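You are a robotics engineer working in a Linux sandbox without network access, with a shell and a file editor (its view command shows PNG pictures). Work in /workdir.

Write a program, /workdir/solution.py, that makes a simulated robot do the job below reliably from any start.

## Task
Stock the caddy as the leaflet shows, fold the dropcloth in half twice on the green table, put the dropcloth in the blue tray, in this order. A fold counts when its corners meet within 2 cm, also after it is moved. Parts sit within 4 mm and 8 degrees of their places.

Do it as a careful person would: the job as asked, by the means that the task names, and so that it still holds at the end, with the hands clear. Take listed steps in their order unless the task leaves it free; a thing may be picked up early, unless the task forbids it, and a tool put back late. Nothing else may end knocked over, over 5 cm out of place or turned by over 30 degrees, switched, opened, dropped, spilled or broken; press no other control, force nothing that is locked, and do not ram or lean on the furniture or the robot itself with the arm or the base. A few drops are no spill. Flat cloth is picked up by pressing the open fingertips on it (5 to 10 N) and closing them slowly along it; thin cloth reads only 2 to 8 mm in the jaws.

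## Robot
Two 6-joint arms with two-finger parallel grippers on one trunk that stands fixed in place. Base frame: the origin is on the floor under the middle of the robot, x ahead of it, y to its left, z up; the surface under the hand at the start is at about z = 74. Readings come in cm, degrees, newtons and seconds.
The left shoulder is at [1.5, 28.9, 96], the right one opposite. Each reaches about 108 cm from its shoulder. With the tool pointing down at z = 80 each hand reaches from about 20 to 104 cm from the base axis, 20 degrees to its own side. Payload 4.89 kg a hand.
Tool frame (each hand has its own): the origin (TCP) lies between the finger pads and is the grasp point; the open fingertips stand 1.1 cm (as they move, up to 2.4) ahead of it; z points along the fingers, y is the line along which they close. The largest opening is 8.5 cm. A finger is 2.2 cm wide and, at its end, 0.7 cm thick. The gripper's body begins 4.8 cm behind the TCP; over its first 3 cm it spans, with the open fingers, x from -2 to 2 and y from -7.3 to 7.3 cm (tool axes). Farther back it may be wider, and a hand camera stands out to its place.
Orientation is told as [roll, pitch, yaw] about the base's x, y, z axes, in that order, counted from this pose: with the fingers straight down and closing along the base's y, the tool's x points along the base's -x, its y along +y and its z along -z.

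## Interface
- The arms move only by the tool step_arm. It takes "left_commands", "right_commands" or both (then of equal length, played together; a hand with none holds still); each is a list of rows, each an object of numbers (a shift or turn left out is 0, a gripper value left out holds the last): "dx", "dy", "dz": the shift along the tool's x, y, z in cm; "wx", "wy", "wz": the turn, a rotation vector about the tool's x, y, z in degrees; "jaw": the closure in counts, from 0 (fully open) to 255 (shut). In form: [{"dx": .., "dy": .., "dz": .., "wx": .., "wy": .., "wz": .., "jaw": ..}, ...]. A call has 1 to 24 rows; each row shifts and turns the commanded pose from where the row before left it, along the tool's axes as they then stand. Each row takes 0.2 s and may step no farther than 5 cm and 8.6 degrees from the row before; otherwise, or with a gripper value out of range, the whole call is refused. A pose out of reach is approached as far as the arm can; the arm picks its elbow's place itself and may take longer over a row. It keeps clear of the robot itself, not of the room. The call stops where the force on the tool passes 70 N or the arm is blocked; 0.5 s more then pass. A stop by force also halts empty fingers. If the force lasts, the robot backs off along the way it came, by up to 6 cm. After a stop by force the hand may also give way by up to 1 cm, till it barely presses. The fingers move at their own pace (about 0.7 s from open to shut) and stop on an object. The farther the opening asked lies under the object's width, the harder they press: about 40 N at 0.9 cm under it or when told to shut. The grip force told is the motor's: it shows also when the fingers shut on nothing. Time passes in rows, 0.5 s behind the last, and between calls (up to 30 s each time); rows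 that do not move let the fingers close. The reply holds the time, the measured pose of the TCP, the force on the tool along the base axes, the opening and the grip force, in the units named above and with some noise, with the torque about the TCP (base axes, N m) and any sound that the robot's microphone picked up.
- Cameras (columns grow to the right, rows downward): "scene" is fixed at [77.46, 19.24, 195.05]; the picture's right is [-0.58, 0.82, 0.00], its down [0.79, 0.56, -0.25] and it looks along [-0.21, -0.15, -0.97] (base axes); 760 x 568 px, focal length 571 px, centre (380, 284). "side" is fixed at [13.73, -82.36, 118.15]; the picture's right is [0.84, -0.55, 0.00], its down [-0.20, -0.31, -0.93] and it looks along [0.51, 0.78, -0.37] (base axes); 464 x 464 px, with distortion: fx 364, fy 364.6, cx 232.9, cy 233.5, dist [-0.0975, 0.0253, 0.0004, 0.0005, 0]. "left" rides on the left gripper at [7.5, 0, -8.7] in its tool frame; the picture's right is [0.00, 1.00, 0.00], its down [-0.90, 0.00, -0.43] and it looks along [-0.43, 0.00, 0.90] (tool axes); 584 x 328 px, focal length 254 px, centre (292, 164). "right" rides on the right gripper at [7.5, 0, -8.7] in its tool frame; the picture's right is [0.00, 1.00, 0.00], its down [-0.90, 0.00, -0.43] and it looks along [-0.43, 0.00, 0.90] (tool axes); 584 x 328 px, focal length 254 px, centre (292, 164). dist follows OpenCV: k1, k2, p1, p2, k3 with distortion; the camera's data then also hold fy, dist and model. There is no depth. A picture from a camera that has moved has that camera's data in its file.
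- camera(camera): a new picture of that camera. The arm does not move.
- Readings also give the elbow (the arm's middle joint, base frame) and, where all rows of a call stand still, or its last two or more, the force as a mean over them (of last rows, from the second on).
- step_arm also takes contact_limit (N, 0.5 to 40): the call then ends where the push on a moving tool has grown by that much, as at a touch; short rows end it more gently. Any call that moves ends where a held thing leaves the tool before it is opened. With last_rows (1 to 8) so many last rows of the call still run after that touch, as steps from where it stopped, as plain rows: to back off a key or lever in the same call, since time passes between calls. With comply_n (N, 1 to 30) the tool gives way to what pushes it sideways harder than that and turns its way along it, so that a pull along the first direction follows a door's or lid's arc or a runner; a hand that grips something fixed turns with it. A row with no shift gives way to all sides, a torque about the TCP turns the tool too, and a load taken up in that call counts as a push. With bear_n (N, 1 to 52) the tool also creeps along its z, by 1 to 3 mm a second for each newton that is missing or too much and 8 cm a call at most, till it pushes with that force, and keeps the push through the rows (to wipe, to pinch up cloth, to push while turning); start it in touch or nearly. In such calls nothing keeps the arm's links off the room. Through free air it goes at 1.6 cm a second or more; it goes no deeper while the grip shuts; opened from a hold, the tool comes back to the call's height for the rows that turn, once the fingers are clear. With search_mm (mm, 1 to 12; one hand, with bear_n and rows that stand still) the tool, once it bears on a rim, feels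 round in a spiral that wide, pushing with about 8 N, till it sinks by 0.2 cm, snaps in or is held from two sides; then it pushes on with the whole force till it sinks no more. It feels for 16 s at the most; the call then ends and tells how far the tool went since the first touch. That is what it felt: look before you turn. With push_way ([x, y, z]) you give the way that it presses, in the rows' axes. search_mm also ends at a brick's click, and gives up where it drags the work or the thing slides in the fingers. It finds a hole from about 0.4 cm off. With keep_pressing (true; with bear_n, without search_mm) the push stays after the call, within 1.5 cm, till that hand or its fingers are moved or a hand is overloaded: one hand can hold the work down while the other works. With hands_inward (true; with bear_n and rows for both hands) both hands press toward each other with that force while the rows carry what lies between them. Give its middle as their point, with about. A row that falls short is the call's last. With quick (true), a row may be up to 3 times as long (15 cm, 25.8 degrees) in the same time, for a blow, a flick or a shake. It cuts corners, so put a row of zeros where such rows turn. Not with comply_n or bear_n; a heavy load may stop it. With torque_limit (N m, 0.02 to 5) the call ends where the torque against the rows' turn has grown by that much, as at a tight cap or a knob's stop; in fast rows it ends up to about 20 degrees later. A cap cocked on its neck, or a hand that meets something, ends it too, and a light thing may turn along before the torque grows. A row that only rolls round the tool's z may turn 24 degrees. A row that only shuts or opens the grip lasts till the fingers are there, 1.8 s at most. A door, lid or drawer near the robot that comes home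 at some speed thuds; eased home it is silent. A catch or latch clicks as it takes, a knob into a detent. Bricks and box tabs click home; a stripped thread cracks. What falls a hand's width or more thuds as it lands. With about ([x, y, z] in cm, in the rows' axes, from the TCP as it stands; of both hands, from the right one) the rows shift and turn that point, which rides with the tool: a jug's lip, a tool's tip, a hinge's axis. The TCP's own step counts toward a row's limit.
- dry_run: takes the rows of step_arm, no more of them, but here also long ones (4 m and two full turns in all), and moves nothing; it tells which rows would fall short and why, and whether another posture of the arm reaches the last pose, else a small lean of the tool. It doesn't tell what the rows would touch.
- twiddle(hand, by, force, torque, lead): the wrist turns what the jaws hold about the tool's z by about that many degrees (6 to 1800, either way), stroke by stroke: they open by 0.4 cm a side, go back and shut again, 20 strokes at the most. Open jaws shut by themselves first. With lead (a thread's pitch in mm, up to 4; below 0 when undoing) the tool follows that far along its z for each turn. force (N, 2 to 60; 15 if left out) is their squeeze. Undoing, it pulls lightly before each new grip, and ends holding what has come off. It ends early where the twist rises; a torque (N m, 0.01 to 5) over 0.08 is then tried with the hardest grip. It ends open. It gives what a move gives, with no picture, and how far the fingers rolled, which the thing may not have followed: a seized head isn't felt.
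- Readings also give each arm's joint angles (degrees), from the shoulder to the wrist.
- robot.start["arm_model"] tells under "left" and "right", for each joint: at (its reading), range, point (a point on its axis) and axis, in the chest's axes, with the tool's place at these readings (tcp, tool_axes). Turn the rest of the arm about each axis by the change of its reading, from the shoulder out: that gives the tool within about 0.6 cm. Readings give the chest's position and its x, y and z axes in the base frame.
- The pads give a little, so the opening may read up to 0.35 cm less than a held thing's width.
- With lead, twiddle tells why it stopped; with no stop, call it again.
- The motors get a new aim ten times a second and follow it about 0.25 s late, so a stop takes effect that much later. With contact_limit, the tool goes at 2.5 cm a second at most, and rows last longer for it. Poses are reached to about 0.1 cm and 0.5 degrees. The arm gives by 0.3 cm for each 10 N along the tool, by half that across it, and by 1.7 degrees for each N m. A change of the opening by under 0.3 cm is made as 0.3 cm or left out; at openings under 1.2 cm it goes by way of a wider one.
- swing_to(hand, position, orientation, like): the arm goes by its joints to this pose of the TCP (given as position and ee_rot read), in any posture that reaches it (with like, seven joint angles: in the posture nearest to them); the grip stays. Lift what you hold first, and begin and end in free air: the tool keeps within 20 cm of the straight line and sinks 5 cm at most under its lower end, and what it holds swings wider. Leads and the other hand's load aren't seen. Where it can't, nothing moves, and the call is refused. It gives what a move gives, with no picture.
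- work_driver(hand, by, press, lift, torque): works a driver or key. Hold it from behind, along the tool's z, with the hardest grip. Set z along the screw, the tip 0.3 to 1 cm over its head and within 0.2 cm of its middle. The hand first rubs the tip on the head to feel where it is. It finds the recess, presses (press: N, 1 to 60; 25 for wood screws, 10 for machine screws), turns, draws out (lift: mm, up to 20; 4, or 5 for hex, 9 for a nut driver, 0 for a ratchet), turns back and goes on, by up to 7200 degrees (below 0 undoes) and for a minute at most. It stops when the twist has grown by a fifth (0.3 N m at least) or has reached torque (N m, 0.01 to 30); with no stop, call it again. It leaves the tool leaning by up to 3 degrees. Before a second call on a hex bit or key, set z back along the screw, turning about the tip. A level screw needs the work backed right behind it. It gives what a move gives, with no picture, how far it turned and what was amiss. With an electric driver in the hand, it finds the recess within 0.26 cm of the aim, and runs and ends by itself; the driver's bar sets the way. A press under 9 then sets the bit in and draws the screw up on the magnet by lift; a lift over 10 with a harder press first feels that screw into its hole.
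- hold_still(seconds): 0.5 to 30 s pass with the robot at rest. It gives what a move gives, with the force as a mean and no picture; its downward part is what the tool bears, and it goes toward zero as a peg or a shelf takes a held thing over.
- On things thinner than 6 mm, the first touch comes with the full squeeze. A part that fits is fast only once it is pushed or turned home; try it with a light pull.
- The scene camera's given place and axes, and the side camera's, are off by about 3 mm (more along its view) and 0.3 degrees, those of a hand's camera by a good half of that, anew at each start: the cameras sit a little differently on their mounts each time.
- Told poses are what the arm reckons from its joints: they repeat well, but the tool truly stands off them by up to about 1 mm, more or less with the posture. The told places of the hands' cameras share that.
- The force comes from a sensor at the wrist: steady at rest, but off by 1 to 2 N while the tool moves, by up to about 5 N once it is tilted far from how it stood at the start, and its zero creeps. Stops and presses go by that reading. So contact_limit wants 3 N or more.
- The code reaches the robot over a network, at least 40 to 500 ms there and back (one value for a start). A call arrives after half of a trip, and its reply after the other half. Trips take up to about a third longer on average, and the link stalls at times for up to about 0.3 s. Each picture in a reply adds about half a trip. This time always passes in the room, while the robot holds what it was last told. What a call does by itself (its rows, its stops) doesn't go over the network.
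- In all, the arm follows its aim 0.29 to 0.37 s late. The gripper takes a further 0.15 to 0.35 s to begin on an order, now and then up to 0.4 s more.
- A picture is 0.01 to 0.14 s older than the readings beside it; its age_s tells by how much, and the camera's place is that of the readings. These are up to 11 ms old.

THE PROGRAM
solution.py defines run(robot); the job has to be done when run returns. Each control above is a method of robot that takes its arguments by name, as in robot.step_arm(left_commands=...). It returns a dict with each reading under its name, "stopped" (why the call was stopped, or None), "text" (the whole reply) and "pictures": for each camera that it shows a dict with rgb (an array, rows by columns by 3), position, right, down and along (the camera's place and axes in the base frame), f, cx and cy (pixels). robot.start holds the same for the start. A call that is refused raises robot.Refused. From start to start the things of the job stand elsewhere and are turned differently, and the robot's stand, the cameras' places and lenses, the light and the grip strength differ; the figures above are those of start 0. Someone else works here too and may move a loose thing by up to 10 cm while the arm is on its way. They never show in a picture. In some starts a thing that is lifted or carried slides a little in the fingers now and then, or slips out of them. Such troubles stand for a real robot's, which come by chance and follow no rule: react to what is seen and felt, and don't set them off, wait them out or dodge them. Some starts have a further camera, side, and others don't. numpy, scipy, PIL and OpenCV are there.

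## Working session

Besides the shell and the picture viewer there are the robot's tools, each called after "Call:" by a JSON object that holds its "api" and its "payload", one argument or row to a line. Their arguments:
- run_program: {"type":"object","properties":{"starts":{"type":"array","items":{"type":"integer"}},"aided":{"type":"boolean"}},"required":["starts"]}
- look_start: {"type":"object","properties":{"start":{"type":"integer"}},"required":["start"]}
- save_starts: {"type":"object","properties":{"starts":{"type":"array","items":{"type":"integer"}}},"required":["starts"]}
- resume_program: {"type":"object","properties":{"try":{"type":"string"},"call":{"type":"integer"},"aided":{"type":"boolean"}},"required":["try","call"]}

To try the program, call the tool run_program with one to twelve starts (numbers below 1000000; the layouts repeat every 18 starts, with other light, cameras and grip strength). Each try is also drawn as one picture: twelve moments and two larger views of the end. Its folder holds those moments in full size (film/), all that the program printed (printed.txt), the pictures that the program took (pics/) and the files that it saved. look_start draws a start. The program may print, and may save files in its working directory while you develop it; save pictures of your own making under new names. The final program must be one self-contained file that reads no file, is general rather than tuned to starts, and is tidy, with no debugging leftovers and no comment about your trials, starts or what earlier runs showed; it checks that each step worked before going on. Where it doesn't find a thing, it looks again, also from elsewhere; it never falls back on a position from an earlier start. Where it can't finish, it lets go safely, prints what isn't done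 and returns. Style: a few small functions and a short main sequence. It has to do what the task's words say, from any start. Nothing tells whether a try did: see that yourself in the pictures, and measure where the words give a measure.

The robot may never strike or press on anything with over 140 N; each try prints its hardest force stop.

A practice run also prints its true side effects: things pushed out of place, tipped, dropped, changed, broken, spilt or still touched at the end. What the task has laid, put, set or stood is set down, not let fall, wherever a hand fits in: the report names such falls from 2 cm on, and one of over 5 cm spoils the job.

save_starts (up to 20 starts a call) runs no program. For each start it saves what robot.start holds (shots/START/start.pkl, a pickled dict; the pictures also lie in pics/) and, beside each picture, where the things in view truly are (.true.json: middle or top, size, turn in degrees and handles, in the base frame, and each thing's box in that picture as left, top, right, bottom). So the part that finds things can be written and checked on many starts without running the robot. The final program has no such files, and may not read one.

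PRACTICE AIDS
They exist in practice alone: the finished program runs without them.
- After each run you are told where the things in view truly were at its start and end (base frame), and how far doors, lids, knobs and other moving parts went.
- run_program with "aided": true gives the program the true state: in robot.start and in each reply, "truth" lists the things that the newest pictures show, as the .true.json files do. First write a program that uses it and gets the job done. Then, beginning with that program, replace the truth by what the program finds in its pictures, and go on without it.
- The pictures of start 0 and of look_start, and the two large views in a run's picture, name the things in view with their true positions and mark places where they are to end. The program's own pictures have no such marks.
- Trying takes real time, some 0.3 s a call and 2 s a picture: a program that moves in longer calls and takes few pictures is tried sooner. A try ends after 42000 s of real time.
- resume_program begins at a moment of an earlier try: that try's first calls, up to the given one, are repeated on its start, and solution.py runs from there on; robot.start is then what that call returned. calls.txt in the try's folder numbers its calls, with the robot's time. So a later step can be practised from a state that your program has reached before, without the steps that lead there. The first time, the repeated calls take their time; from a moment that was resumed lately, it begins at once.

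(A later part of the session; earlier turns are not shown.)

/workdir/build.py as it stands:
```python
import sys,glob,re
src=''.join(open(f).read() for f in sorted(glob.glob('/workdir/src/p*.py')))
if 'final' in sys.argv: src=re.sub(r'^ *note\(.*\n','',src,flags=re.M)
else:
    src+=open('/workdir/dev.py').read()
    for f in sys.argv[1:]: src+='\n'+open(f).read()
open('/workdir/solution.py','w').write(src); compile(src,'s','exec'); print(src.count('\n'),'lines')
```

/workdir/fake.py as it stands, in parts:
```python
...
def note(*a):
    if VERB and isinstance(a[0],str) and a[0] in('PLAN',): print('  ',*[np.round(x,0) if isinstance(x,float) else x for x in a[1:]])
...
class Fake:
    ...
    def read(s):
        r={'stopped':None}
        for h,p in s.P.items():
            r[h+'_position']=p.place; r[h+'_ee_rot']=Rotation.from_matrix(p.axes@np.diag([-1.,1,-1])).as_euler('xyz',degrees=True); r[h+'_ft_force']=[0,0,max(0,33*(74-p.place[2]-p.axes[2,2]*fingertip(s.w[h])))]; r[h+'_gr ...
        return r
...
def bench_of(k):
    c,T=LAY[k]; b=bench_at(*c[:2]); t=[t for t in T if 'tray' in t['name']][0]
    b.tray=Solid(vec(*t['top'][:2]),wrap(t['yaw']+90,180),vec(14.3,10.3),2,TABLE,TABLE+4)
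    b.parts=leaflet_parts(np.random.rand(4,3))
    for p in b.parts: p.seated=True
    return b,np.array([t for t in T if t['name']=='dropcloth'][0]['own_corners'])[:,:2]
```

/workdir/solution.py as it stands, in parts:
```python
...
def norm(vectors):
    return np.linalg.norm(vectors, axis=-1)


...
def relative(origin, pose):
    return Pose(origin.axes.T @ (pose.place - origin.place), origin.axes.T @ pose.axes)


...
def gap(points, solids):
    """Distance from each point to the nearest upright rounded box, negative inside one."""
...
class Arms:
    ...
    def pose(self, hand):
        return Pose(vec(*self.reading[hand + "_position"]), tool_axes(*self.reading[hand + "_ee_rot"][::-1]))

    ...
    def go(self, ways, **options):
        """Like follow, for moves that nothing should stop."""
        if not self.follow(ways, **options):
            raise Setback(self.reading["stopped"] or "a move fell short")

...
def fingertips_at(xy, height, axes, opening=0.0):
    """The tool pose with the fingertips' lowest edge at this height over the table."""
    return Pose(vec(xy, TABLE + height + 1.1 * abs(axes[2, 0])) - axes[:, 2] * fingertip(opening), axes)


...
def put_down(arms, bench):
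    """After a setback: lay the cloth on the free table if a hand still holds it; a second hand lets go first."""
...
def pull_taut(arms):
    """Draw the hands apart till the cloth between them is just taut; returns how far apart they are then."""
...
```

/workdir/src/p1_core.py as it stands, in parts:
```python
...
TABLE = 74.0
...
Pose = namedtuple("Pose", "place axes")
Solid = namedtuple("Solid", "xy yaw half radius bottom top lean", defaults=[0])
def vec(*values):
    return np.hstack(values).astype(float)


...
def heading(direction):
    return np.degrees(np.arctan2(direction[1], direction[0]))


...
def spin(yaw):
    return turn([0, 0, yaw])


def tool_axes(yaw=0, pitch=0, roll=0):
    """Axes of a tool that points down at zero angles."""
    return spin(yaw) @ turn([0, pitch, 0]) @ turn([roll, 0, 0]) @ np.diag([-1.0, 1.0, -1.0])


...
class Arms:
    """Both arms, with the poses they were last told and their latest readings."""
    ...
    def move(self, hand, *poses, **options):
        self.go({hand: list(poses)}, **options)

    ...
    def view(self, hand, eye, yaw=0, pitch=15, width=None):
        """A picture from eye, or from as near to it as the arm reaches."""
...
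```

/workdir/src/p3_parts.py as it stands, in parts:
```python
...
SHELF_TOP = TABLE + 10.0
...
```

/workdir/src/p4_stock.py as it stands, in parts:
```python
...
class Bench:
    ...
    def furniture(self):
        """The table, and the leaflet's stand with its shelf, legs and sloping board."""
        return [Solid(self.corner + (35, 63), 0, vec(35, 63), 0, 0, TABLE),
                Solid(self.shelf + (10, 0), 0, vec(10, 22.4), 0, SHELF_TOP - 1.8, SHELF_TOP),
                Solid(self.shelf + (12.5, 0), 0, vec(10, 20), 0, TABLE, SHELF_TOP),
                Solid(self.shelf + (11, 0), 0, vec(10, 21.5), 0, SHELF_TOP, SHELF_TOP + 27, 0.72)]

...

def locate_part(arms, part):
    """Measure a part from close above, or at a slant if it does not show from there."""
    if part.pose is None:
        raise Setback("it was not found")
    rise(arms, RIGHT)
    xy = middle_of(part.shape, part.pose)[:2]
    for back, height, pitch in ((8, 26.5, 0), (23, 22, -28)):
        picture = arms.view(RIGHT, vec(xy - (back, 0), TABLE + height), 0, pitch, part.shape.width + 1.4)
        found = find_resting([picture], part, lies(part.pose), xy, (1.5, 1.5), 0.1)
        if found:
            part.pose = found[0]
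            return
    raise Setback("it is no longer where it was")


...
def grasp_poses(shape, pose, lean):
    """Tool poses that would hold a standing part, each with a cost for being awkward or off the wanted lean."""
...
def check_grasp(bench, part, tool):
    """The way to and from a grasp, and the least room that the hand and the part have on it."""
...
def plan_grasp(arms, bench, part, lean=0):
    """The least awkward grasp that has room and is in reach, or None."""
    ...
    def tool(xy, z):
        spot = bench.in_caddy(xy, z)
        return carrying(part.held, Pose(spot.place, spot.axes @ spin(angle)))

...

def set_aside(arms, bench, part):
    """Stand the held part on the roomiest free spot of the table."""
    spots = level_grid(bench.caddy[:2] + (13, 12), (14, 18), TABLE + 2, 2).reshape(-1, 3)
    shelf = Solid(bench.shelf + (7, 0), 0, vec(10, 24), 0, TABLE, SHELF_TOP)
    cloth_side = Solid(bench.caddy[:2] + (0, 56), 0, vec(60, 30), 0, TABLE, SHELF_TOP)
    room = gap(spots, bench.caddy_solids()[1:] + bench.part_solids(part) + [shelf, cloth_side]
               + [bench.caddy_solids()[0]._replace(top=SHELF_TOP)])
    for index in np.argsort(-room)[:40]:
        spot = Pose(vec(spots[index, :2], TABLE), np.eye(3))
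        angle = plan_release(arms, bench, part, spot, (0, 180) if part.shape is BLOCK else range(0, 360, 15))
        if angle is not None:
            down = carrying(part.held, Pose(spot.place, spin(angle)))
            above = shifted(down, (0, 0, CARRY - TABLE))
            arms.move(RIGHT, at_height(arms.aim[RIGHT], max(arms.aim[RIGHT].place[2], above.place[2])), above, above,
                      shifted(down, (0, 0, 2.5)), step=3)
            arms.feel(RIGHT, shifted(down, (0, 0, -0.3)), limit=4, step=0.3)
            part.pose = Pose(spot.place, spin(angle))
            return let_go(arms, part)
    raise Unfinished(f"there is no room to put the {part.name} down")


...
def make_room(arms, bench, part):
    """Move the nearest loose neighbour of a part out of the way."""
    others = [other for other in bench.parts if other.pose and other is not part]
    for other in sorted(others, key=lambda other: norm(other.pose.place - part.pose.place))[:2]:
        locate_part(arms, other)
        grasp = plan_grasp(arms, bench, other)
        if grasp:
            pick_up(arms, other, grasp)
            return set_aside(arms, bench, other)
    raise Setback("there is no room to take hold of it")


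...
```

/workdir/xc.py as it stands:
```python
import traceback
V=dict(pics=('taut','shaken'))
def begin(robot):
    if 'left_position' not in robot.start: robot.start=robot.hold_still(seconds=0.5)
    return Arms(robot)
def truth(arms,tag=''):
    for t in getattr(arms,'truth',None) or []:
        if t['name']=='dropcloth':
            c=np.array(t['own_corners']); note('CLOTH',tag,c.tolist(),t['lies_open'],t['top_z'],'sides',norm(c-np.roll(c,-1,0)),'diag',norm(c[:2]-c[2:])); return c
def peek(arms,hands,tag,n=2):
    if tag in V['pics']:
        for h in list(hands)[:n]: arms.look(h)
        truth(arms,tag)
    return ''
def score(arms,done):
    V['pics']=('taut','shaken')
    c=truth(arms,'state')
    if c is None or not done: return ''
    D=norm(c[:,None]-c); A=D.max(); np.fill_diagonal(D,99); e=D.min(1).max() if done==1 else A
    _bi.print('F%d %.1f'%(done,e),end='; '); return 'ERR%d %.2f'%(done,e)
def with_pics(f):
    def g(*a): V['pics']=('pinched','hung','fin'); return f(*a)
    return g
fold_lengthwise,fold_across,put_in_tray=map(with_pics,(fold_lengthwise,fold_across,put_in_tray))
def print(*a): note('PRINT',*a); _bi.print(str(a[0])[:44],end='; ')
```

View /workdir/v/a.png

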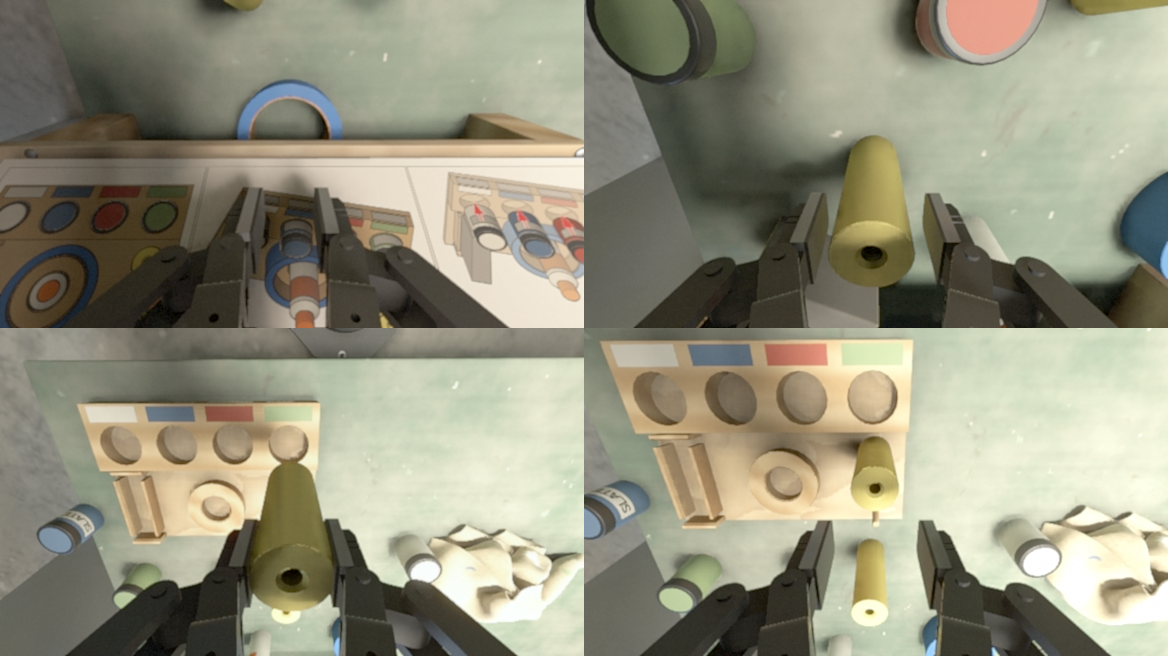

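```bash
cd /workdir; python3 - <<'E'
p='src/p4_stock.py'; s=open(p).read()
s=s.replace("""                Solid(self.shelf + (12.5, 0), 0, vec(10, 20), 0, TABLE, SHELF_TOP),
""","""                *(Solid(self.shelf + (12.5, y), 0, vec(10, 1.2), 0, TABLE, SHELF_TOP) for y in (-19.2, 19.2)),
""")
s=s.replace("def locate_part(arms, part):","def locate_part(arms, bench, part):").replace("locate_part(arms, other)","locate_part(arms, bench, other)").replace("    locate_part(arms, part)","    locate_part(arms, bench, part)")
s=s.replace("picture = arms.view(RIGHT, vec(xy - (back, 0), TABLE + height), 0, pitch, part.shape.width + 1.4)","eye = vec(min(xy[0], bench.shelf[0]) - back, xy[1], TABLE + height)\n        picture = arms.view(RIGHT, eye, 0, pitch, part.shape.width + 1.4)")
open(p,'w').write(s)
E
cat > t71.py <<'E'
exec(open('fake.py').read())
for k in (14,1,2):
  for i,dx in ((1,-1),(1,1.7),(1,4),(5,0),(5,3),(0,0),(0,3)):
    b,c=bench_of(k); R=Fake(); arms=Arms(R)
    for p in b.parts: p.seated=False
    p=b.parts[i]; p.pose=Pose(vec(b.shelf[0]+dx,b.shelf[1]-1.3,TABLE),spin(30))
    arms.move(RIGHT,Pose(vec(b.shelf[0]-5,b.shelf[1],92),tool_axes()))
    t=time.time(); g=plan_grasp(arms,b,p)
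    best=max(((check_grasp(b,p,t_)[0],n) for n,(c_,t_) in enumerate(grasp_poses(p.shape,p.pose,0)))) if g is None else None
    print(k,p.name,dx,g and (g.tool.place-(b.shelf[0],b.shelf[1],74),g.tool.axes[:,2],round(heading(-g.tool.axes[:,0])),g.exit),best,len(R.fails),round(time.time()-t))
E
python3 t71.py
```

```text
14 tape roll -1 (array([-1.73, -5.68,  4.17]), array([ 0.5 ,  0.  , -0.87]), 0, array([-5.2,  0. ,  0.4])) None 0 3
14 tape roll 1.7 (array([ 0.66, -5.68,  3.94]), array([ 0.71,  0.  , -0.71]), 0, array([-7.9,  0. ,  0.4])) None 0 9
14 tape roll 4 None (np.float64(-0.4304482671904424), 610) 0 28
14 sample pot 0 (array([-0.88, -1.3 ,  5.48]), array([ 0.71,  0.  , -0.71]), 0, array([-3.39,  0.  ,  0.4 ])) None 0 5
14 sample pot 3 None (np.float64(-0.5181631552261052), 151) 0 11
14 sanding block 0 (array([-3.99, -3.4 ,  5.82]), array([ 0.49,  0.14, -0.86]), 30, array([-5.64,  0.  ,  0.4 ])) None 0 4
14 sanding block 3 None (np.float64(-0.03922148295661998), 671) 0 25
1 tape roll -1 (array([-1.73, -5.68,  4.17]), array([ 0.5 ,  0.  , -0.87]), 0, array([-5.2,  0. ,  0.4])) None 0 4
1 tape roll 1.7 (array([ 0.66, -5.68,  3.94]), array([ 0.71,  0.  , -0.71]), 0, array([-7.9,  0. ,  0.4])) None 0 10
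1 tape roll 4 None (np.float64(-0.4304482671904424), 610) 0 22
1 sample pot 0 (array([-0.88, -1.3 ,  5.48]), array([ 0.71,  0.  , -0.71]), 0, array([-3.39,  0.  ,  0.4 ])) None 0 5
1 sample pot 3 None (np.float64(-0.5181631552261052), 151) 0 10
1 sanding block 0 (array([-3.99, -3.4 ,  5.82]), array([ 0.49,  0.14, -0.86]), 30, array([-5.64,  0.  ,  0.4 ])) None 0 4
1 sanding block 3 None (np.float64(-0.03922148295661998), 671) 0 30
2 tape roll -1 (array([-1.73, -5.68,  4.17]), array([ 0.5 ,  0.  , -0.87]), 0, array([-5.2,  0. ,  0.4])) None 0 4
2 tape roll 1.7 (array([ 0.66, -5.68,  3.94]), array([ 0.71,  0.  , -0.71]), 0, array([-7.9,  0. ,  0.4])) None 0 9
2 tape roll 4 None (np.float64(-0.4304482671904424), 610) 0 28
2 sample pot 0 (array([-0.88, -1.3 ,  5.48]), array([ 0.71,  0.  , -0.71]), 0, array([-3.39,  0.  ,  0.4 ])) None 0 7
2 sample pot 3 None (np.float64(-0.5181631552261052), 151) 0 14
2 sanding block 0 (array([-3.99, -3.4 ,  5.82]), array([ 0.49,  0.14, -0.86]), 30, array([-5.64,  0.  ,  0.4 ])) None 0 5
2 sanding block 3 None (np.float64(-0.03922148295661998), 671) 0 28
```

```bash
cd /workdir; python3 - <<'E'
p='src/p4_stock.py'; s=open(p).read()
s=s.replace('''def set_aside(arms, bench, part):
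    """Stand the held part on the roomiest free spot of the table."""''','''def set_aside(arms, bench, part, *keep_free):
    """Stand the held part on the roomiest free spot of the table."""''')
s=s.replace("[shelf, cloth_side]\n","[shelf, cloth_side, *keep_free]\n")
s=s.replace('''    others = [other for other in bench.parts if other.pose and other is not part]
    for other in sorted(others, key=lambda other: norm(other.pose.place - part.pose.place))[:2]:
''','''    others = [other for other in bench.parts if other.pose and other is not part]
    way_in = Solid(part.pose.place[:2] - (6, 0), 0, vec(6, 0), 5, TABLE - 20, SHELF_TOP + 20)
    for other in sorted(others, key=lambda other: gap(other.pose.place, [way_in]))[:3]:
''')
s=s.replace("            return set_aside(arms, bench, other)","            return set_aside(arms, bench, other, way_in)")
open(p,'w').write(s)
E
cat > x9.py <<'E'
def print(*a): note('PRINT',*a); _bi.print(str(a[0])[:44],end='; ')
BUDGET=185*60
class Late(Exception): pass
_choose=choose
def choose(arms,bench,plans):
    V['kind']=k=plans.__name__
    if _tm.time()-_T0>BUDGET+(20*60 if k in('folding_plans','carrying_plans','spreading_plans') else 0): raise Late()
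    p=_choose(arms,bench,plans)
    if p: _bi.print(k[0],end='')
    return p
_stow=stow_cloth
def stow_cloth(arms,bench):
    note('STOCKED',[p.seated for p in bench.parts]); _stow(arms,bench); score(arms,3); _bi.print('DONE',end='; '); note('DONE',[(t['name'],t.get('centre'),t.get('yaw')) for t in arms.truth if 'tray' in t['name']],bench.tray)
    if _tm.time()-_T0<BUDGET-75*60:
        _stow(arms,bench); score(arms,3); _bi.print('DONE2')
_run=run
def run(robot):
    try: _run(robot)
    except Late: _bi.print('late')
    except Exception as e: note('EXC',traceback.format_exc()); _bi.print('EXC',repr(e)[:90])
E
python3 build.py xc.py x9.py; python3 -m pyflakes solution.py 2>/dev/null | head; python3 - <<'E'
exec(open('/workdir/fake.py').read())
def peek(*a): pass
V={}
b,c=bench_of(2); R=Fake(); arms=Arms(R)
arms.go({LEFT:[fingertips_at(vec(44,42),42,tool_axes(-150))],RIGHT:[fingertips_at(vec(44,1),42,tool_axes(0))]},width=0)
print(pull_taut(arms),R.fails); put_down(arms,b); print(arms.aim[LEFT].place)
for p in b.parts: p.seated=False
for p,xy in zip(b.parts,((60,-10),(71,-22),(62,-24),(60,-35))): p.pose=Pose(vec(*xy,TABLE),spin(0))
locate_part=lambda *a:None; pick_up=lambda a,p,g:(setattr(p,'held',relative(g.tool,p.pose)),a.move(RIGHT,g.over))
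make_room(arms,b,b.parts[1]); print([(p.name,p.pose.place) for p in b.parts if p.pose])
E
```

```text
1828 lines
55.0 [('l', 0, [44.0, 49.0, 118.0], [-31.0, -17.0, 98.0, 81.0, 90.0, -175.0])]
[58.   16.03 97.17]
[('sanding block', array([ 60., -10.,  74.])), ('tape roll', array([ 71., -22.,  74.])), ('filler bottle', array([49., -5., 74.])), ('roller sleeve', array([ 60., -35.,  74.]))]
```

Call:
{"api": "run_program", "payload": {
  "starts": [150,151,152,153,154,155,156,157,158,159,160,161],
  "aided": true
}}

```text
start 150: the program ran to its end; ended at 871 s after 759 calls; force stops 0; side effects: none; picture: runs/036_start150/film.png
truly, at the start (base frame, cm): sage sample pot middle [79.0, -34.2, 76.9], turned -96.0 degrees; brick sample pot middle [78.4, -3.1, 76.9], turned -39.0 degrees; slate sample pot middle [68.2, -28.5, 76.9], turned 62.0 degrees; trim sample pot middle [81.2, -13.3, 76.9], turned 123.0 degrees; mini roller sleeve middle [69.1, -48.4, 79.0], turned -9.0 degrees; mini roller sleeve middle [67.7, -38.9, 79.0], turned 109.0 degrees; painter tape roll middle [80.8, -24.0, 75.8], turned 99.0 degrees; wall filler bottle middle [86.0, -41.2, 79.0], turned -22.0 degrees; sanding block middle [77.9, -47.1, 77.3], turned -83.0 degrees; dropcloth middle [64.2, 5.4, 76.4], its own corners [[59.7, 8.9, 74.1], [66.9, -7.5, 76.5], [63.9, 8.5, 82.3], [66.5, 20.8, 74.1]], 17% lying open; green table top [75.5, 10.0, 74.0], turned -90.0 degrees; blue tray top [72.7, 48.2, 74.4], turned -84.0 degrees; paint caddy middle [54.0, -33.0, 77.0], turned -90.0 degrees; leaflet middle [100.2, -30.0, 97.3], turned -90.0 degrees
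truly, at the end (base frame, cm): sage sample pot middle [49.4, -23.5, 77.8], turned -99.0 degrees; brick sample pot middle [49.4, -29.8, 77.8], turned -3.0 degrees; slate sample pot middle [49.4, -36.2, 77.8], turned 25.0 degrees; trim sample pot middle [49.4, -42.6, 77.8], turned 162.0 degrees; mini roller sleeve middle [54.9, -23.2, 79.9], turned -13.0 degrees; mini roller sleeve middle [60.8, -23.3, 79.9], turned 109.0 degrees; painter tape roll middle [58.1, -32.9, 76.7], turned 34.0 degrees; wall filler bottle middle [58.0, -33.1, 79.9], turned -26.0 degrees; sanding block middle [57.8, -43.0, 78.2], turned -90.0 degrees; dropcloth middle [71.4, 46.1, 74.8], its own corners [[84.9, 39.7, 74.9], [84.3, 39.9, 75.4], [84.8, 40.4, 74.5], [84.9, 39.8, 74.6]], 26% lying open; green table top [75.5, 10.0, 74.0], turned -90.0 degrees; blue tray top [71.4, 46.0, 74.4], turned -79.0 degrees; blue tray middle [71.4, 46.0, 76.0], turned -79.0 degrees; paint caddy middle [54.0, -33.0, 77.0], turned -90.0 degrees
sample pot: it is no longer where it was; thshshdropcloth: a move fell short; thsthsthshsfF1 0.7; fF2 1.4; cF3 1.1; DONE; The job is done.;

start 151: the program ran to its end; ended at 1152 s after 833 calls; force stops 0; side effects: none; picture: runs/036_start151/film.png
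truly, at the start (base frame, cm): sage sample pot middle [53.9, -34.7, 76.9], turned -87.0 degrees; brick sample pot middle [47.2, -5.5, 76.9], turned 150.0 degrees; slate sample pot middle [69.9, -31.8, 76.9], turned 130.0 degrees; trim sample pot middle [60.9, -41.4, 76.9], turned -78.0 degrees; mini roller sleeve middle [62.0, -32.3, 79.0], turned -13.0 degrees; mini roller sleeve middle [56.8, -49.6, 79.0], turned 111.0 degrees; painter tape roll middle [70.4, -16.1, 75.8], turned 178.0 degrees; wall filler bottle middle [54.9, -23.3, 79.0], turned 124.0 degrees; sanding block middle [69.8, -45.7, 77.3], turned -129.0 degrees; dropcloth middle [48.6, 9.1, 76.5], its own corners [[45.1, 13.0, 74.1], [47.5, -2.9, 77.7], [48.5, 14.0, 80.9], [53.7, 24.7, 74.1]], 16% lying open; green table top [60.5, 10.0, 74.0], turned -90.0 degrees; blue tray top [48.4, 49.5, 74.4], turned -73.0 degrees; leaflet middle [84.4, -30.7, 97.3], turned -90.0 degrees; paint caddy middle [39.0, -33.0, 77.0], turned -90.0 degrees
truly, at the end (base frame, cm): sage sample pot middle [34.4, -23.4, 77.8], turned -87.0 degrees; brick sample pot middle [34.4, -29.8, 77.8], turned -170.0 degrees; slate sample pot middle [34.4, -36.1, 77.8], turned 97.0 degrees; trim sample pot middle [34.5, -42.6, 77.8], turned -118.0 degrees; mini roller sleeve middle [45.9, -23.1, 79.9], turned -14.0 degrees; mini roller sleeve middle [40.1, -23.1, 79.9], turned 108.0 degrees; painter tape roll middle [43.2, -32.9, 76.7], turned 141.0 degrees; wall filler bottle middle [43.0, -32.9, 79.9], turned 124.0 degrees; sanding block middle [42.9, -42.9, 78.2], turned -90.0 degrees; dropcloth middle [48.5, 49.6, 74.8], its own corners [[62.4, 44.8, 74.9], [62.1, 44.8, 74.7], [62.4, 44.9, 76.1], [62.6, 44.7, 75.1]],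 26% lying open; green table top [60.5, 10.0, 74.0], turned -90.0 degrees; blue tray top [48.4, 49.5, 74.4], turned -73.0 degrees; blue tray middle [48.4, 49.5, 76.0], turned -73.0 degrees; paint caddy middle [39.0, -33.0, 77.0], turned -90.0 degrees
sample pot: stopped in row 7 (right hand): t; thshshsfF1 2.9; thshsthshsfF1 1.0; fF2 1.3; cF3 1.4; DONE; The job is done.;

start 152: the program ran to its end; ended at 973 s after 675 calls; force stops 0; side effects: none; picture: runs/036_start152/film.png
truly, at the start (base frame, cm): sage sample pot middle [63.4, -37.1, 76.9], turned -67.0 degrees; brick sample pot middle [77.5, -9.2, 76.9], turned -4.0 degrees; slate sample pot middle [65.3, -47.1, 76.9], turned 88.0 degrees; trim sample pot middle [62.7, -20.7, 76.9], turned -111.0 degrees; mini roller sleeve middle [66.2, -13.8, 79.0], turned -23.0 degrees; mini roller sleeve middle [78.0, -41.0, 79.0], turned 105.0 degrees; painter tape roll middle [77.5, -27.7, 75.8], turned 72.0 degrees; wall filler bottle middle [71.2, -39.6, 79.0], turned 113.0 degrees; sanding block middle [78.0, -48.0, 77.3], turned -96.0 degrees; dropcloth middle [64.4, 9.6, 76.4], its own corners [[58.7, 11.6, 74.1], [70.2, -2.4, 76.2], [65.1, 10.1, 82.3], [61.6, 25.0, 74.1]], 18% lying open; green table top [70.5, 10.0, 74.0], turned -90.0 degrees; blue tray top [63.5, 52.2, 74.4], turned -113.0 degrees; paint caddy middle [49.0, -33.0, 77.0], turned -90.0 degrees; leaflet middle [95.2, -30.0, 97.3], turned -90.0 degrees
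truly, at the end (base frame, cm): sage sample pot middle [44.3, -23.5, 77.8], turned -65.0 degrees; brick sample pot middle [79.5, -3.5, 76.2], turned -23.0 degrees; slate sample pot middle [44.3, -36.3, 77.8], turned 89.0 degrees; trim sample pot middle [44.5, -42.6, 77.8], turned -153.0 degrees; mini roller sleeve middle [55.7, -23.1, 79.9], turned -20.0 degrees; mini roller sleeve middle [49.9, -23.2, 79.9], turned 105.0 degrees; painter tape roll middle [53.0, -33.1, 76.7], turned 72.0 degrees; wall filler bottle middle [52.9, -33.0, 79.9], turned 117.0 degrees; sanding block middle [52.7, -43.0, 78.2], turned -90.0 degrees; dropcloth middle [64.4, 9.6, 76.4], its own corners [[58.7, 11.6, 74.1], [70.2, -2.4, 76.2], [65.1, 10.1, 82.3], [61.6, 25.0, 74.1]], 18% lying open; green table top [70.5, 10.0, 74.0], turned -90.0 degrees; blue tray top [63.5, 52.2, 74.4], turned -113.0 degrees; leaflet middle [95.2, -30.0, 97.3], turned -90.0 degrees; paint caddy middle [49.0, -33.0, 77.0], turned -90.0 degrees; blue tray middle [63.5, 52.2, 76.0], turned -113.0 degrees
sample pot: stopped in row 8 (right hand): t; sample pot: it is no longer where it was; sample pot: it is no longer where it was; sample pot: the fingers did not get hold of ; sample pot: there is no room to take hold of; sample pot: there is no room to take hold of; sample pot: there is no room to take hold of; sample pot: it is no longer where it was; sample pot: it is no longer where it was; sample pot: there is no room to take hold of; Not done: stocking the caddy; folding the dr;

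start 153: the program ran to its end; ended at 1444 s after 1023 calls; force stops 0; side effects: none; picture: runs/036_start153/film.png
truly, at the start (base frame, cm): sage sample pot middle [63.9, -44.5, 76.9], turned -82.0 degrees; brick sample pot middle [62.7, -25.7, 76.9], turned -73.0 degrees; slate sample pot middle [77.9, -40.7, 76.9], turned -144.0 degrees; trim sample pot middle [62.5, -36.9, 76.9], turned -89.0 degrees; mini roller sleeve middle [56.3, -20.1, 79.0], turned -177.0 degrees; mini roller sleeve middle [71.1, -41.9, 79.0], turned 88.0 degrees; painter tape roll middle [75.5, -26.8, 75.8], turned 81.0 degrees; wall filler bottle middle [64.9, -53.0, 79.0], turned -131.0 degrees; sanding block middle [80.3, -51.8, 77.3], turned -87.0 degrees; dropcloth middle [57.1, 9.8, 76.6], its own corners [[53.9, 14.6, 74.1], [57.0, -3.5, 75.8], [60.6, 13.6, 81.4], [60.2, 24.1, 74.1]], 16% lying open; green table top [70.5, 5.0, 74.0], turned -90.0 degrees; blue tray top [56.4, 42.6, 74.4], turned -79.0 degrees; leaflet middle [95.2, -35.0, 97.3], turned -90.0 degrees; paint caddy middle [49.0, -38.0, 77.0], turned -90.0 degrees; blue tray middle [56.4, 42.6, 76.0], turned -79.0 degrees
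truly, at the end (base frame, cm): sage sample pot middle [44.3, -28.4, 77.8], turned -81.0 degrees; brick sample pot middle [44.3, -34.9, 77.8], turned -11.0 degrees; slate sample pot middle [44.4, -41.2, 77.8], turned 179.0 degrees; trim sample pot middle [44.4, -47.5, 77.8], turned -129.0 degrees; mini roller sleeve middle [49.9, -28.2, 79.9], turned 58.0 degrees; mini roller sleeve middle [55.7, -28.2, 79.9], turned 89.0 degrees; painter tape roll middle [52.9, -37.8, 76.7], turned 48.0 degrees; wall filler bottle middle [52.9, -38.0, 79.9], turned -131.0 degrees; sanding block middle [52.9, -48.0, 78.2], turned -90.0 degrees; dropcloth middle [51.2, -7.7, 74.3], its own corners [[43.3, -20.1, 74.1], [45.1, -20.1, 74.1], [44.0, -20.9, 74.5], [43.4, -20.6, 74.2]], 26% lying open; green table top [70.5, 5.0, 74.0], turned -90.0 degrees; blue tray top [56.4, 42.6, 74.4], turned -79.0 degrees; blue tray middle [56.4, 42.6, 76.0], turned -79.0 degrees; paint caddy middle [49.0, -38.0, 77.0], turned -90.0 degrees
roller sleeve: stopped in row 4 (right hand); roller sleeve: stopped in row 10 (right hand; roller sleeve: a pose is out of reach; thshshsfF1 4.2; thsthshshsfdropcloth: the fingers did not get a clean h; thshsfF1 0.8; fF2 1.8; late

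start 154: the program ran to its end; ended at 1266 s after 887 calls; force stops 0; side effects: none; picture: runs/036_start154/film.png
truly, at the start (base frame, cm): sage sample pot middle [83.5, -36.1, 76.9], turned 153.0 degrees; brick sample pot middle [68.6, -10.1, 76.9], turned -163.0 degrees; slate sample pot middle [71.1, -48.7, 76.9], turned -86.0 degrees; trim sample pot middle [67.7, -24.3, 76.9], turned 96.0 degrees; mini roller sleeve middle [81.5, -26.5, 79.0], turned -78.0 degrees; mini roller sleeve middle [70.7, -42.5, 79.0], turned -163.0 degrees; painter tape roll middle [80.5, -14.7, 75.8], turned -16.0 degrees; wall filler bottle middle [86.0, -42.9, 79.0], turned -107.0 degrees; sanding block middle [78.7, -55.6, 77.3], turned -99.0 degrees; dropcloth middle [62.7, 3.1, 76.7], its own corners [[57.6, 5.8, 74.1], [66.3, -9.1, 77.0], [58.5, 1.2, 80.3], [58.3, 16.8, 74.1]], 15% lying open; green table top [75.5, 5.0, 74.0], turned -90.0 degrees; blue tray top [62.4, 39.1, 74.4], turned -73.0 degrees; paint caddy middle [54.0, -38.0, 77.0], turned -90.0 degrees; leaflet middle [100.2, -35.0, 97.3], turned -90.0 degrees
truly, at the end (base frame, cm): sage sample pot middle [49.3, -28.5, 77.8], turned 153.0 degrees; brick sample pot middle [49.4, -34.9, 77.8], turned -123.0 degrees; slate sample pot middle [49.4, -41.2, 77.8], turned -126.0 degrees; trim sample pot middle [49.3, -47.6, 77.8], turned 58.0 degrees; mini roller sleeve middle [60.7, -28.2, 79.9], turned -79.0 degrees; mini roller sleeve middle [54.9, -28.2, 79.9], turned -117.0 degrees; painter tape roll middle [58.0, -38.1, 76.7], turned -17.0 degrees; wall filler bottle middle [57.9, -38.1, 79.9], turned -104.0 degrees; sanding block middle [57.7, -48.0, 78.2], turned -90.0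 degrees; dropcloth middle [63.0, 39.5, 74.8], its own corners [[77.4, 35.6, 75.2], [77.5, 35.4, 74.9], [77.3, 35.6, 74.6], [77.0, 37.1, 74.5]], 26% lying open; green table top [75.5, 5.0, 74.0], turned -90.0 degrees; blue tray top [62.4, 39.1, 74.4], turned -73.0 degrees; blue tray middle [62.4, 39.1, 76.0], turned -73.0 degrees; paint caddy middle [54.0, -38.0, 77.0], turned -90.0 degrees
tdropcloth: the fingers did not get a clean h; thshsfF1 3.4; thsthsthsthshsfF1 0.9; fF2 4.0; cF3 1.8; DONE; The job is done.;

start 155: the program ran to its end; ended at 1242 s after 1035 calls; force stops 0; side effects: none; picture: runs/036_start155/film.png
truly, at the start (base frame, cm): sage sample pot middle [70.1, -3.1, 76.9], turned 97.0 degrees; brick sample pot middle [53.9, -14.8, 76.9], turned 37.0 degrees; slate sample pot middle [52.0, -50.8, 76.9], turned 92.0 degrees; trim sample pot middle [62.6, -26.1, 76.9], turned -107.0 degrees; mini roller sleeve middle [58.3, -34.5, 79.0], turned 91.0 degrees; mini roller sleeve middle [72.8, -41.5, 79.0], turned 77.0 degrees; painter tape roll middle [68.0, -13.9, 75.8], turned 154.0 degrees; wall filler bottle middle [71.4, -27.3, 79.0], turned -36.0 degrees; sanding block middle [64.8, -43.9, 77.3], turned -35.0 degrees; dropcloth middle [56.8, 16.4, 76.3], its own corners [[50.5, 17.3, 74.1], [64.1, 4.6, 75.8], [55.6, 21.1, 80.0], [51.8, 30.9, 74.1]], 19% lying open; green table top [65.5, 10.0, 74.0], turned -90.0 degrees; blue tray top [63.3, 49.5, 74.4], turned -89.0 degrees; leaflet middle [90.2, -30.0, 97.3], turned -90.0 degrees; paint caddy middle [44.0, -33.0, 77.0], turned -90.0 degrees
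truly, at the end (base frame, cm): sage sample pot middle [39.4, -23.4, 77.8], turned 100.0 degrees; brick sample pot middle [39.4, -29.8, 77.8], turned 59.0 degrees; slate sample pot middle [39.3, -36.2, 77.8], turned 131.0 degrees; trim sample pot middle [39.4, -42.6, 77.8], turned -67.0 degrees; mini roller sleeve middle [50.7, -23.2, 79.9], turned 91.0 degrees; mini roller sleeve middle [44.9, -23.2, 79.9], turned 77.0 degrees; painter tape roll middle [47.8, -33.0, 76.7], turned -166.0 degrees; wall filler bottle middle [48.0, -33.0, 79.9], turned -36.0 degrees; sanding block middle [47.8, -43.0, 78.2], turned -90.0 degrees; dropcloth middle [70.8, 12.6, 74.4], its own corners [[41.2, 21.3, 74.1], [84.0, 30.7, 74.4], [90.7, -1.1, 75.0], [57.6, -9.7, 74.1]], 76% lying open; green table top [65.5, 10.0, 74.0], turned -90.0 degrees; blue tray top [63.3, 49.5, 74.4], turned -89.0 degrees; paint caddy middle [44.0, -33.0, 77.0], turned -90.0 degrees
thshshsthshsthshsthshsthshstthshsfdropcloth: the fingers did not get a clean h; late

start 156: the program ran to its end; ended at 750 s after 648 calls; force stops 0; side effects: none; picture: runs/036_start156/film.png
truly, at the start (base frame, cm): sage sample pot middle [68.1, -45.7, 76.9], turned -83.0 degrees; brick sample pot middle [58.9, -24.9, 76.9], turned 162.0 degrees; slate sample pot middle [67.9, -58.6, 76.9], turned 162.0 degrees; trim sample pot middle [75.9, -20.6, 76.9], turned -85.0 degrees; mini roller sleeve middle [78.1, -48.9, 79.0], turned -22.0 degrees; mini roller sleeve middle [85.8, -42.2, 79.0], turned -23.0 degrees; painter tape roll middle [74.4, -32.0, 75.8], turned -138.0 degrees; wall filler bottle middle [87.1, -54.5, 79.0], turned 5.0 degrees; sanding block middle [84.2, -61.5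, 77.3], turned -102.0 degrees; dropcloth middle [60.7, -3.6, 76.3], its own corners [[55.5, -0.4, 74.1], [64.1, -16.4, 75.8], [62.9, 1.3, 80.8], [59.6, 11.7, 74.1]], 19% lying open; green table top [75.5, -5.0, 74.0], turned -90.0 degrees; blue tray top [61.5, 36.6, 74.4], turned -90.0 degrees; paint caddy middle [54.0, -48.0, 77.0], turned -90.0 degrees
truly, at the end (base frame, cm): sage sample pot middle [49.3, -38.4, 77.8], turned -83.0 degrees; brick sample pot middle [49.2, -44.8, 77.8], turned -159.0 degrees; slate sample pot middle [49.1, -51.2, 77.8], turned -159.0 degrees; trim sample pot middle [49.1, -57.6, 77.8], turned -46.0 degrees; mini roller sleeve middle [54.8, -38.2, 79.9], turned -22.0 degrees; mini roller sleeve middle [60.6, -38.3, 79.9], turned -21.0 degrees; painter tape roll middle [58.0, -48.0, 76.7], turned -177.0 degrees; wall filler bottle middle [57.7, -48.0, 79.9], turned 6.0 degrees; sanding block middle [57.7, -58.0, 78.2], turned -90.0 degrees; dropcloth middle [61.9, 36.8, 74.7], its own corners [[74.4, 28.3, 75.2], [74.0, 28.2, 74.8], [73.7, 28.2, 74.7], [73.5, 28.2, 74.5]], 26% lying open; green table top [75.5, -5.0, 74.0], turned -90.0 degrees; blue tray top [61.5, 36.6, 74.4], turned -90.0 degrees; blue tray middle [61.5, 36.6, 76.0], turned -90.0 degrees; paint caddy middle [53.8, -48.0, 77.0], turned -90.0 degrees
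thsthshshshsfF1 0.6; fF2 1.1; cF3 1.1; DONE; The job is done.;

start 157: the program ran to its end; ended at 1260 s after 1047 calls; force stops 0; side effects: none; picture: runs/036_start157/film.png
truly, at the start (base frame, cm): sage sample pot middle [53.7, -51.2, 76.9], turned -55.0 degrees; brick sample pot middle [55.1, -35.7, 76.9], turned 90.0 degrees; slate sample pot middle [55.7, -62.3, 76.9], turned -66.0 degrees; trim sample pot middle [44.4, -24.2, 76.9], turned 35.0 degrees; mini roller sleeve middle [54.8, -44.6, 79.0], turned -90.0 degrees; mini roller sleeve middle [46.3, -65.0, 79.0], turned 6.0 degrees; painter tape roll middle [69.2, -39.9, 75.8], turned 76.0 degrees; wall filler bottle middle [70.1, -55.3, 79.0], turned 140.0 degrees; sanding block middle [62.5, -56.7, 77.3], turned -10.0 degrees; dropcloth middle [46.6, -7.5, 76.5], its own corners [[41.6, -5.0, 74.1], [50.2, -20.0, 76.9], [43.0, -5.8, 80.5], [43.9, 8.2, 74.1]], 16% lying open; green table top [60.5, -5.0, 74.0], turned -90.0 degrees; blue tray top [55.4, 34.7, 74.4], turned -87.0 degrees; paint caddy middle [39.0, -48.0, 77.0], turned -90.0 degrees; leaflet middle [85.2, -45.0, 97.3], turned -90.0 degrees
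truly, at the end (base frame, cm): sage sample pot middle [34.3, -38.5, 77.8], turned -55.0 degrees; brick sample pot middle [34.4, -44.8, 77.8], turned 126.0 degrees; slate sample pot middle [34.4, -51.2, 77.8], turned -105.0 degrees; trim sample pot middle [34.4, -57.7, 77.8], turned 74.0 degrees; mini roller sleeve middle [45.8, -38.2, 79.9], turned -91.0 degrees; mini roller sleeve middle [40.0, -38.3, 79.9], turned 7.0 degrees; painter tape roll middle [42.9, -47.9, 76.7], turned 46.0 degrees; wall filler bottle middle [42.9, -48.0, 79.9], turned 140.0 degrees; sanding block middle [42.9, -58.0, 78.2], turned -90.0 degrees; dropcloth middle [46.1, -18.1, 74.4], its own corners [[38.9, -30.8, 74.2], [38.6, -30.9, 74.4], [38.6, -31.1, 74.9], [39.9, -31.3, 75.2]], 26% lying open; green table top [60.5, -5.0, 74.0], turned -90.0 degrees; blue tray top [55.4, 34.7, 74.4], turned -87.0 degrees; blue tray middle [55.4, 34.7, 76.0], turned -87.0 degrees; paint caddy middle [39.0, -48.0, 77.0], turned -90.0 degrees
thshshsfF1 0.5; fF2 1.3; cF3 0.8; DONE; thshshsfF1 1.0; fdropcloth: the cloth has slipped out of the ; F1 10.7; thsthshsfF1 0.2; fF2 1.6; late

start 158: the program ran to its end; ended at 1431 s after 1072 calls; force stops 0; side effects: none; picture: runs/036_start158/film.png
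truly, at the start (base frame, cm): sage sample pot middle [64.0, -36.5, 76.9], turned -168.0 degrees; brick sample pot middle [69.7, -6.3, 76.9], turned 107.0 degrees; slate sample pot middle [68.5, -46.7, 76.9], turned -114.0 degrees; trim sample pot middle [50.6, -4.1, 77.0], turned -57.0 degrees; mini roller sleeve middle [72.7, -22.3, 79.0], turned -166.0 degrees; mini roller sleeve middle [73.0, -34.4, 79.0], turned 19.0 degrees; painter tape roll middle [81.6, -24.8, 75.8], turned 88.0 degrees; wall filler bottle middle [80.6, -37.6, 79.0], turned 49.0 degrees; sanding block middle [81.3, -48.2, 77.3], turned 130.0 degrees; dropcloth middle [56.6, 7.1, 76.5], its own corners [[51.0, 8.2, 74.1], [57.1, -4.2, 74.1], [58.3, 15.6, 80.3], [53.5, 22.3, 74.1]], 18% lying open; green table top [70.5, 10.0, 74.0], turned -90.0 degrees; blue tray top [61.6, 54.1, 74.4], turned -95.0 degrees; paint caddy middle [49.0, -33.0, 77.0], turned -90.0 degrees; leaflet middle [95.2, -30.0, 97.3], turned -90.0 degrees
truly, at the end (base frame, cm): sage sample pot middle [44.4, -23.4, 77.8], turned -169.0 degrees; brick sample pot middle [44.4, -29.9, 77.8], turned 143.0 degrees; slate sample pot middle [44.3, -36.2, 77.8], turned -27.0 degrees; trim sample pot middle [44.5, -42.7, 77.8], turned -99.0 degrees; mini roller sleeve middle [55.7, -23.2, 79.9], turned -163.0 degrees; mini roller sleeve middle [49.9, -23.2, 79.9], turned 18.0 degrees; painter tape roll middle [53.1, -33.1, 76.7], turned 92.0 degrees; wall filler bottle middle [52.9, -33.1, 79.9], turned 47.0 degrees; sanding block middle [52.7, -43.1, 78.2], turned 90.0 degrees; dropcloth middle [67.7, 8.3, 76.5], its own corners [[68.4, 14.1, 74.1], [67.4, 18.2, 74.1], [75.7, 5.8, 77.0], [73.5, 6.9, 77.6]], 13% lying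 open; green table top [70.5, 10.0, 74.0], turned -90.0 degrees; blue tray top [61.6, 54.1, 74.4], turned -95.0 degrees; paint caddy middle [49.0, -33.0, 77.0], turned -90.0 degrees
filler bottle: stopped in row 7 (right hand); sample pot: stopped in row 7 (right hand): t; sample pot: the fingers did not get hold of ; sample pot: the fingers did not get hold of ; sample pot: the fingers did not get hold of ; sample pot: a pose is out of reach; thshsfF1 0.4; fF2 2.9; thshsthshshsfF1 3.9; thstdropcloth: there is no room to handle it; late

start 159: the program ran to its end; ended at 1139 s after 950 calls; force stops 0; side effects: tk cloth is still touched; picture: runs/036_start159/film.png
truly, at the start (base frame, cm): sage sample pot middle [53.5, -52.0, 76.9], turned -102.0 degrees; brick sample pot middle [43.7, -21.4, 76.9], turned 145.0 degrees; slate sample pot middle [58.2, -63.5, 76.9], turned 108.0 degrees; trim sample pot middle [52.5, -41.1, 76.9], turned -87.0 degrees; mini roller sleeve middle [61.7, -52.2, 79.0], turned 19.0 degrees; mini roller sleeve middle [69.6, -44.3, 79.0], turned 167.0 degrees; painter tape roll middle [66.5, -28.0, 75.8], turned -4.0 degrees; wall filler bottle middle [46.2, -30.7, 79.0], turned 15.0 degrees; sanding block middle [68.4, -59.4, 77.3], turned 93.0 degrees; dropcloth middle [53.8, -5.1, 76.3], its own corners [[47.9, -2.6, 74.1], [58.5, -17.2, 76.6], [57.8, 0.0, 80.8], [51.4, 10.1, 74.1]], 18% lying open; green table top [60.5, -5.0, 74.0], turned -90.0 degrees; blue tray top [58.5, 35.7, 74.4], turned -111.0 degrees; paint caddy middle [39.0, -48.0, 77.0], turned -90.0 degrees; leaflet middle [85.2, -45.0, 97.3], turned -90.0 degrees
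truly, at the end (base frame, cm): sage sample pot middle [34.4, -38.4, 77.8], turned -101.0 degrees; brick sample pot middle [34.4, -44.8, 77.8], turned -175.0 degrees; slate sample pot middle [34.4, -51.2, 77.8], turned 69.0 degrees; trim sample pot middle [34.4, -57.6, 77.8], turned -126.0 degrees; mini roller sleeve middle [40.0, -38.2, 79.9], turned 19.0 degrees; mini roller sleeve middle [45.9, -38.2, 79.9], turned 166.0 degrees; painter tape roll middle [43.0, -47.9, 76.7], turned 34.0 degrees; wall filler bottle middle [43.0, -48.0, 79.9], turned 14.0 degrees; sanding block middle [42.9, -57.9, 78.2], turned 90.0 degrees; dropcloth middle [65.3, 0.3, 76.1], its own corners [[63.8, 13.2, 82.3], [68.6, -22.0, 76.3], [48.8, -5.2, 74.1], [54.6, 15.9, 74.1]], 40% lying open; blue tray top [58.5, 35.7, 74.4], turned -111.0 degrees; blue tray middle [58.5, 35.7, 76.0], turned -111.0 degrees
thshshsfF1 4.4; thdropcloth: the fingers did not get a clean h; hshstthshsthshshsthslate

start 160: the program ran to its end; ended at 1131 s after 876 calls; force stops 0; side effects: tk cloth is still touched; picture: runs/036_start160/film.png
truly, at the start (base frame, cm): sage sample pot middle [77.9, -35.4, 76.9], turned 81.0 degrees; brick sample pot middle [60.9, -20.0, 76.9], turned -135.0 degrees; slate sample pot middle [58.2, -53.2, 76.9], turned -73.0 degrees; trim sample pot middle [58.5, -34.0, 76.9], turned -88.0 degrees; mini roller sleeve middle [64.7, -33.6, 79.0], turned 10.0 degrees; mini roller sleeve middle [62.2, -44.2, 79.0], turned 53.0 degrees; painter tape roll middle [73.5, -19.1, 75.8], turned -45.0 degrees; wall filler bottle middle [72.3, -45.4, 79.0], turned -125.0 degrees; sanding block middle [74.5, -52.6, 77.3], turned -96.0 degrees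; dropcloth middle [57.4, 9.1, 76.3], its own corners [[52.7, 13.0, 74.1], [60.1, -3.6, 75.5], [59.4, 13.4, 79.8], [61.6, 23.8, 74.1]], 18% lying open; green table top [65.5, 5.0, 74.0], turned -90.0 degrees; blue tray top [63.0, 45.2, 74.4], turned -84.0 degrees; paint caddy middle [44.0, -38.0, 77.0], turned -90.0 degrees; leaflet middle [90.2, -35.0, 97.3], turned -90.0 degrees
truly, at the end (base frame, cm): sage sample pot middle [39.4, -28.3, 77.8], turned 80.0 degrees; brick sample pot middle [39.4, -34.8, 77.8], turned -99.0 degrees; slate sample pot middle [39.5, -41.2, 77.8], turned -37.0 degrees; trim sample pot middle [39.4, -47.7, 77.8], turned -128.0 degrees; mini roller sleeve middle [50.8, -28.2, 79.9], turned 10.0 degrees; mini roller sleeve middle [45.1, -28.2, 79.9], turned 53.0 degrees; painter tape roll middle [48.0, -37.8, 76.7], turned -7.0 degrees; wall filler bottle middle [48.0, -38.0, 79.9], turned -125.0 degrees; sanding block middle [47.8, -48.0, 78.2], turned -90.0 degrees; dropcloth middle [83.4, 17.0, 84.3], its own corners [[81.7, 23.6, 82.1], [77.7, 21.1, 86.7], [79.6, 21.4, 86.3], [81.9, 23.1, 84.7]], 9% lying open; green table top [65.5, 5.0, 74.0], turned -90.0 degrees; blue tray top [63.0, 45.2, 74.4], turned -84.0 degrees; blue tray middle [63.0, 45.2, 76.0], turned -84.0 degrees
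thshsthshshshsfF1 0.8; fdropcloth: the cloth has slipped out of the ; F1 2.1; tdropcloth: there is no room to handle it; tdropcloth: there is no room to handle it; tdropcloth: there is no room to handle it; tdropcloth: there is no room to handle it; tdropcloth: there is no room to handle it; tlate

start 161: the program ran to its end; ended at 1217 s after 888 calls; force stops 0; side effects: tk cloth is still touched; picture: runs/036_start161/film.png
truly, at the start (base frame, cm): sage sample pot middle [62.3, -37.1, 76.9], turned -108.0 degrees; brick sample pot middle [59.0, -16.2, 76.9], turned 1.0 degrees; slate sample pot middle [58.1, -47.0, 76.9], turned -56.0 degrees; trim sample pot middle [63.5, -6.4, 76.9], turned -137.0 degrees; mini roller sleeve middle [47.5, -8.3, 79.0], turned -155.0 degrees; mini roller sleeve middle [65.9, -29.8, 79.0], turned 153.0 degrees; painter tape roll middle [75.7, -23.6, 75.8], turned 97.0 degrees; wall filler bottle middle [75.5, -37.7, 79.0], turned 92.0 degrees; sanding block middle [68.0, -46.1, 77.3], turned -106.0 degrees; dropcloth middle [56.8, 5.5, 76.2], its own corners [[51.3, 7.4, 74.1], [59.5, -6.2, 75.8], [61.0, 9.8, 81.5], [53.0, 20.1, 74.1]], 17% lying open; green table top [65.5, 10.0, 74.0], turned -90.0 degrees; blue tray top [65.5, 53.4, 74.4], turned -88.0 degrees; paint caddy middle [44.0, -33.0, 77.0], turned -90.0 degrees; leaflet middle [90.2, -30.0, 97.3], turned -90.0 degrees
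truly, at the end (base frame, cm): sage sample pot middle [39.4, -23.4, 77.8], turned -108.0 degrees; brick sample pot middle [39.3, -29.8, 77.8], turned 37.0 degrees; slate sample pot middle [39.3, -36.2, 77.8], turned -16.0 degrees; trim sample pot middle [39.3, -42.6, 77.8], turned -97.0 degrees; mini roller sleeve middle [50.7, -23.2, 79.9], turned -155.0 degrees; mini roller sleeve middle [45.0, -23.2, 79.9], turned 153.0 degrees; painter tape roll middle [48.0, -32.8, 76.7], turned 63.0 degrees; wall filler bottle middle [48.0, -33.0, 79.9], turned 92.0 degrees; sanding block middle [47.8, -43.1, 78.2], turned -90.0 degrees; dropcloth middle [69.0, 9.0, 75.1], its own corners [[51.6, 24.7, 74.1], [72.4, -14.7, 79.8], [52.7, -2.4, 74.1], [74.5, 26.1, 74.6]], 51% lying open; green table top [65.5, 10.0, 74.0], turned -90.0 degrees; blue tray top [65.5, 53.4, 74.4], turned -88.0 degrees; leaflet middle [90.2, -30.0, 97.3], turned -90.0 degrees; paint caddy middle [44.0, -33.0, 77.0], turned -90.0 degrees
thshshsfF1 4.8; thsthshsfF1 2.4; fdropcloth: the cloth has slipped out of the ; F1 2.3; tdropcloth: there is no room to handle it; thshsthslate
```

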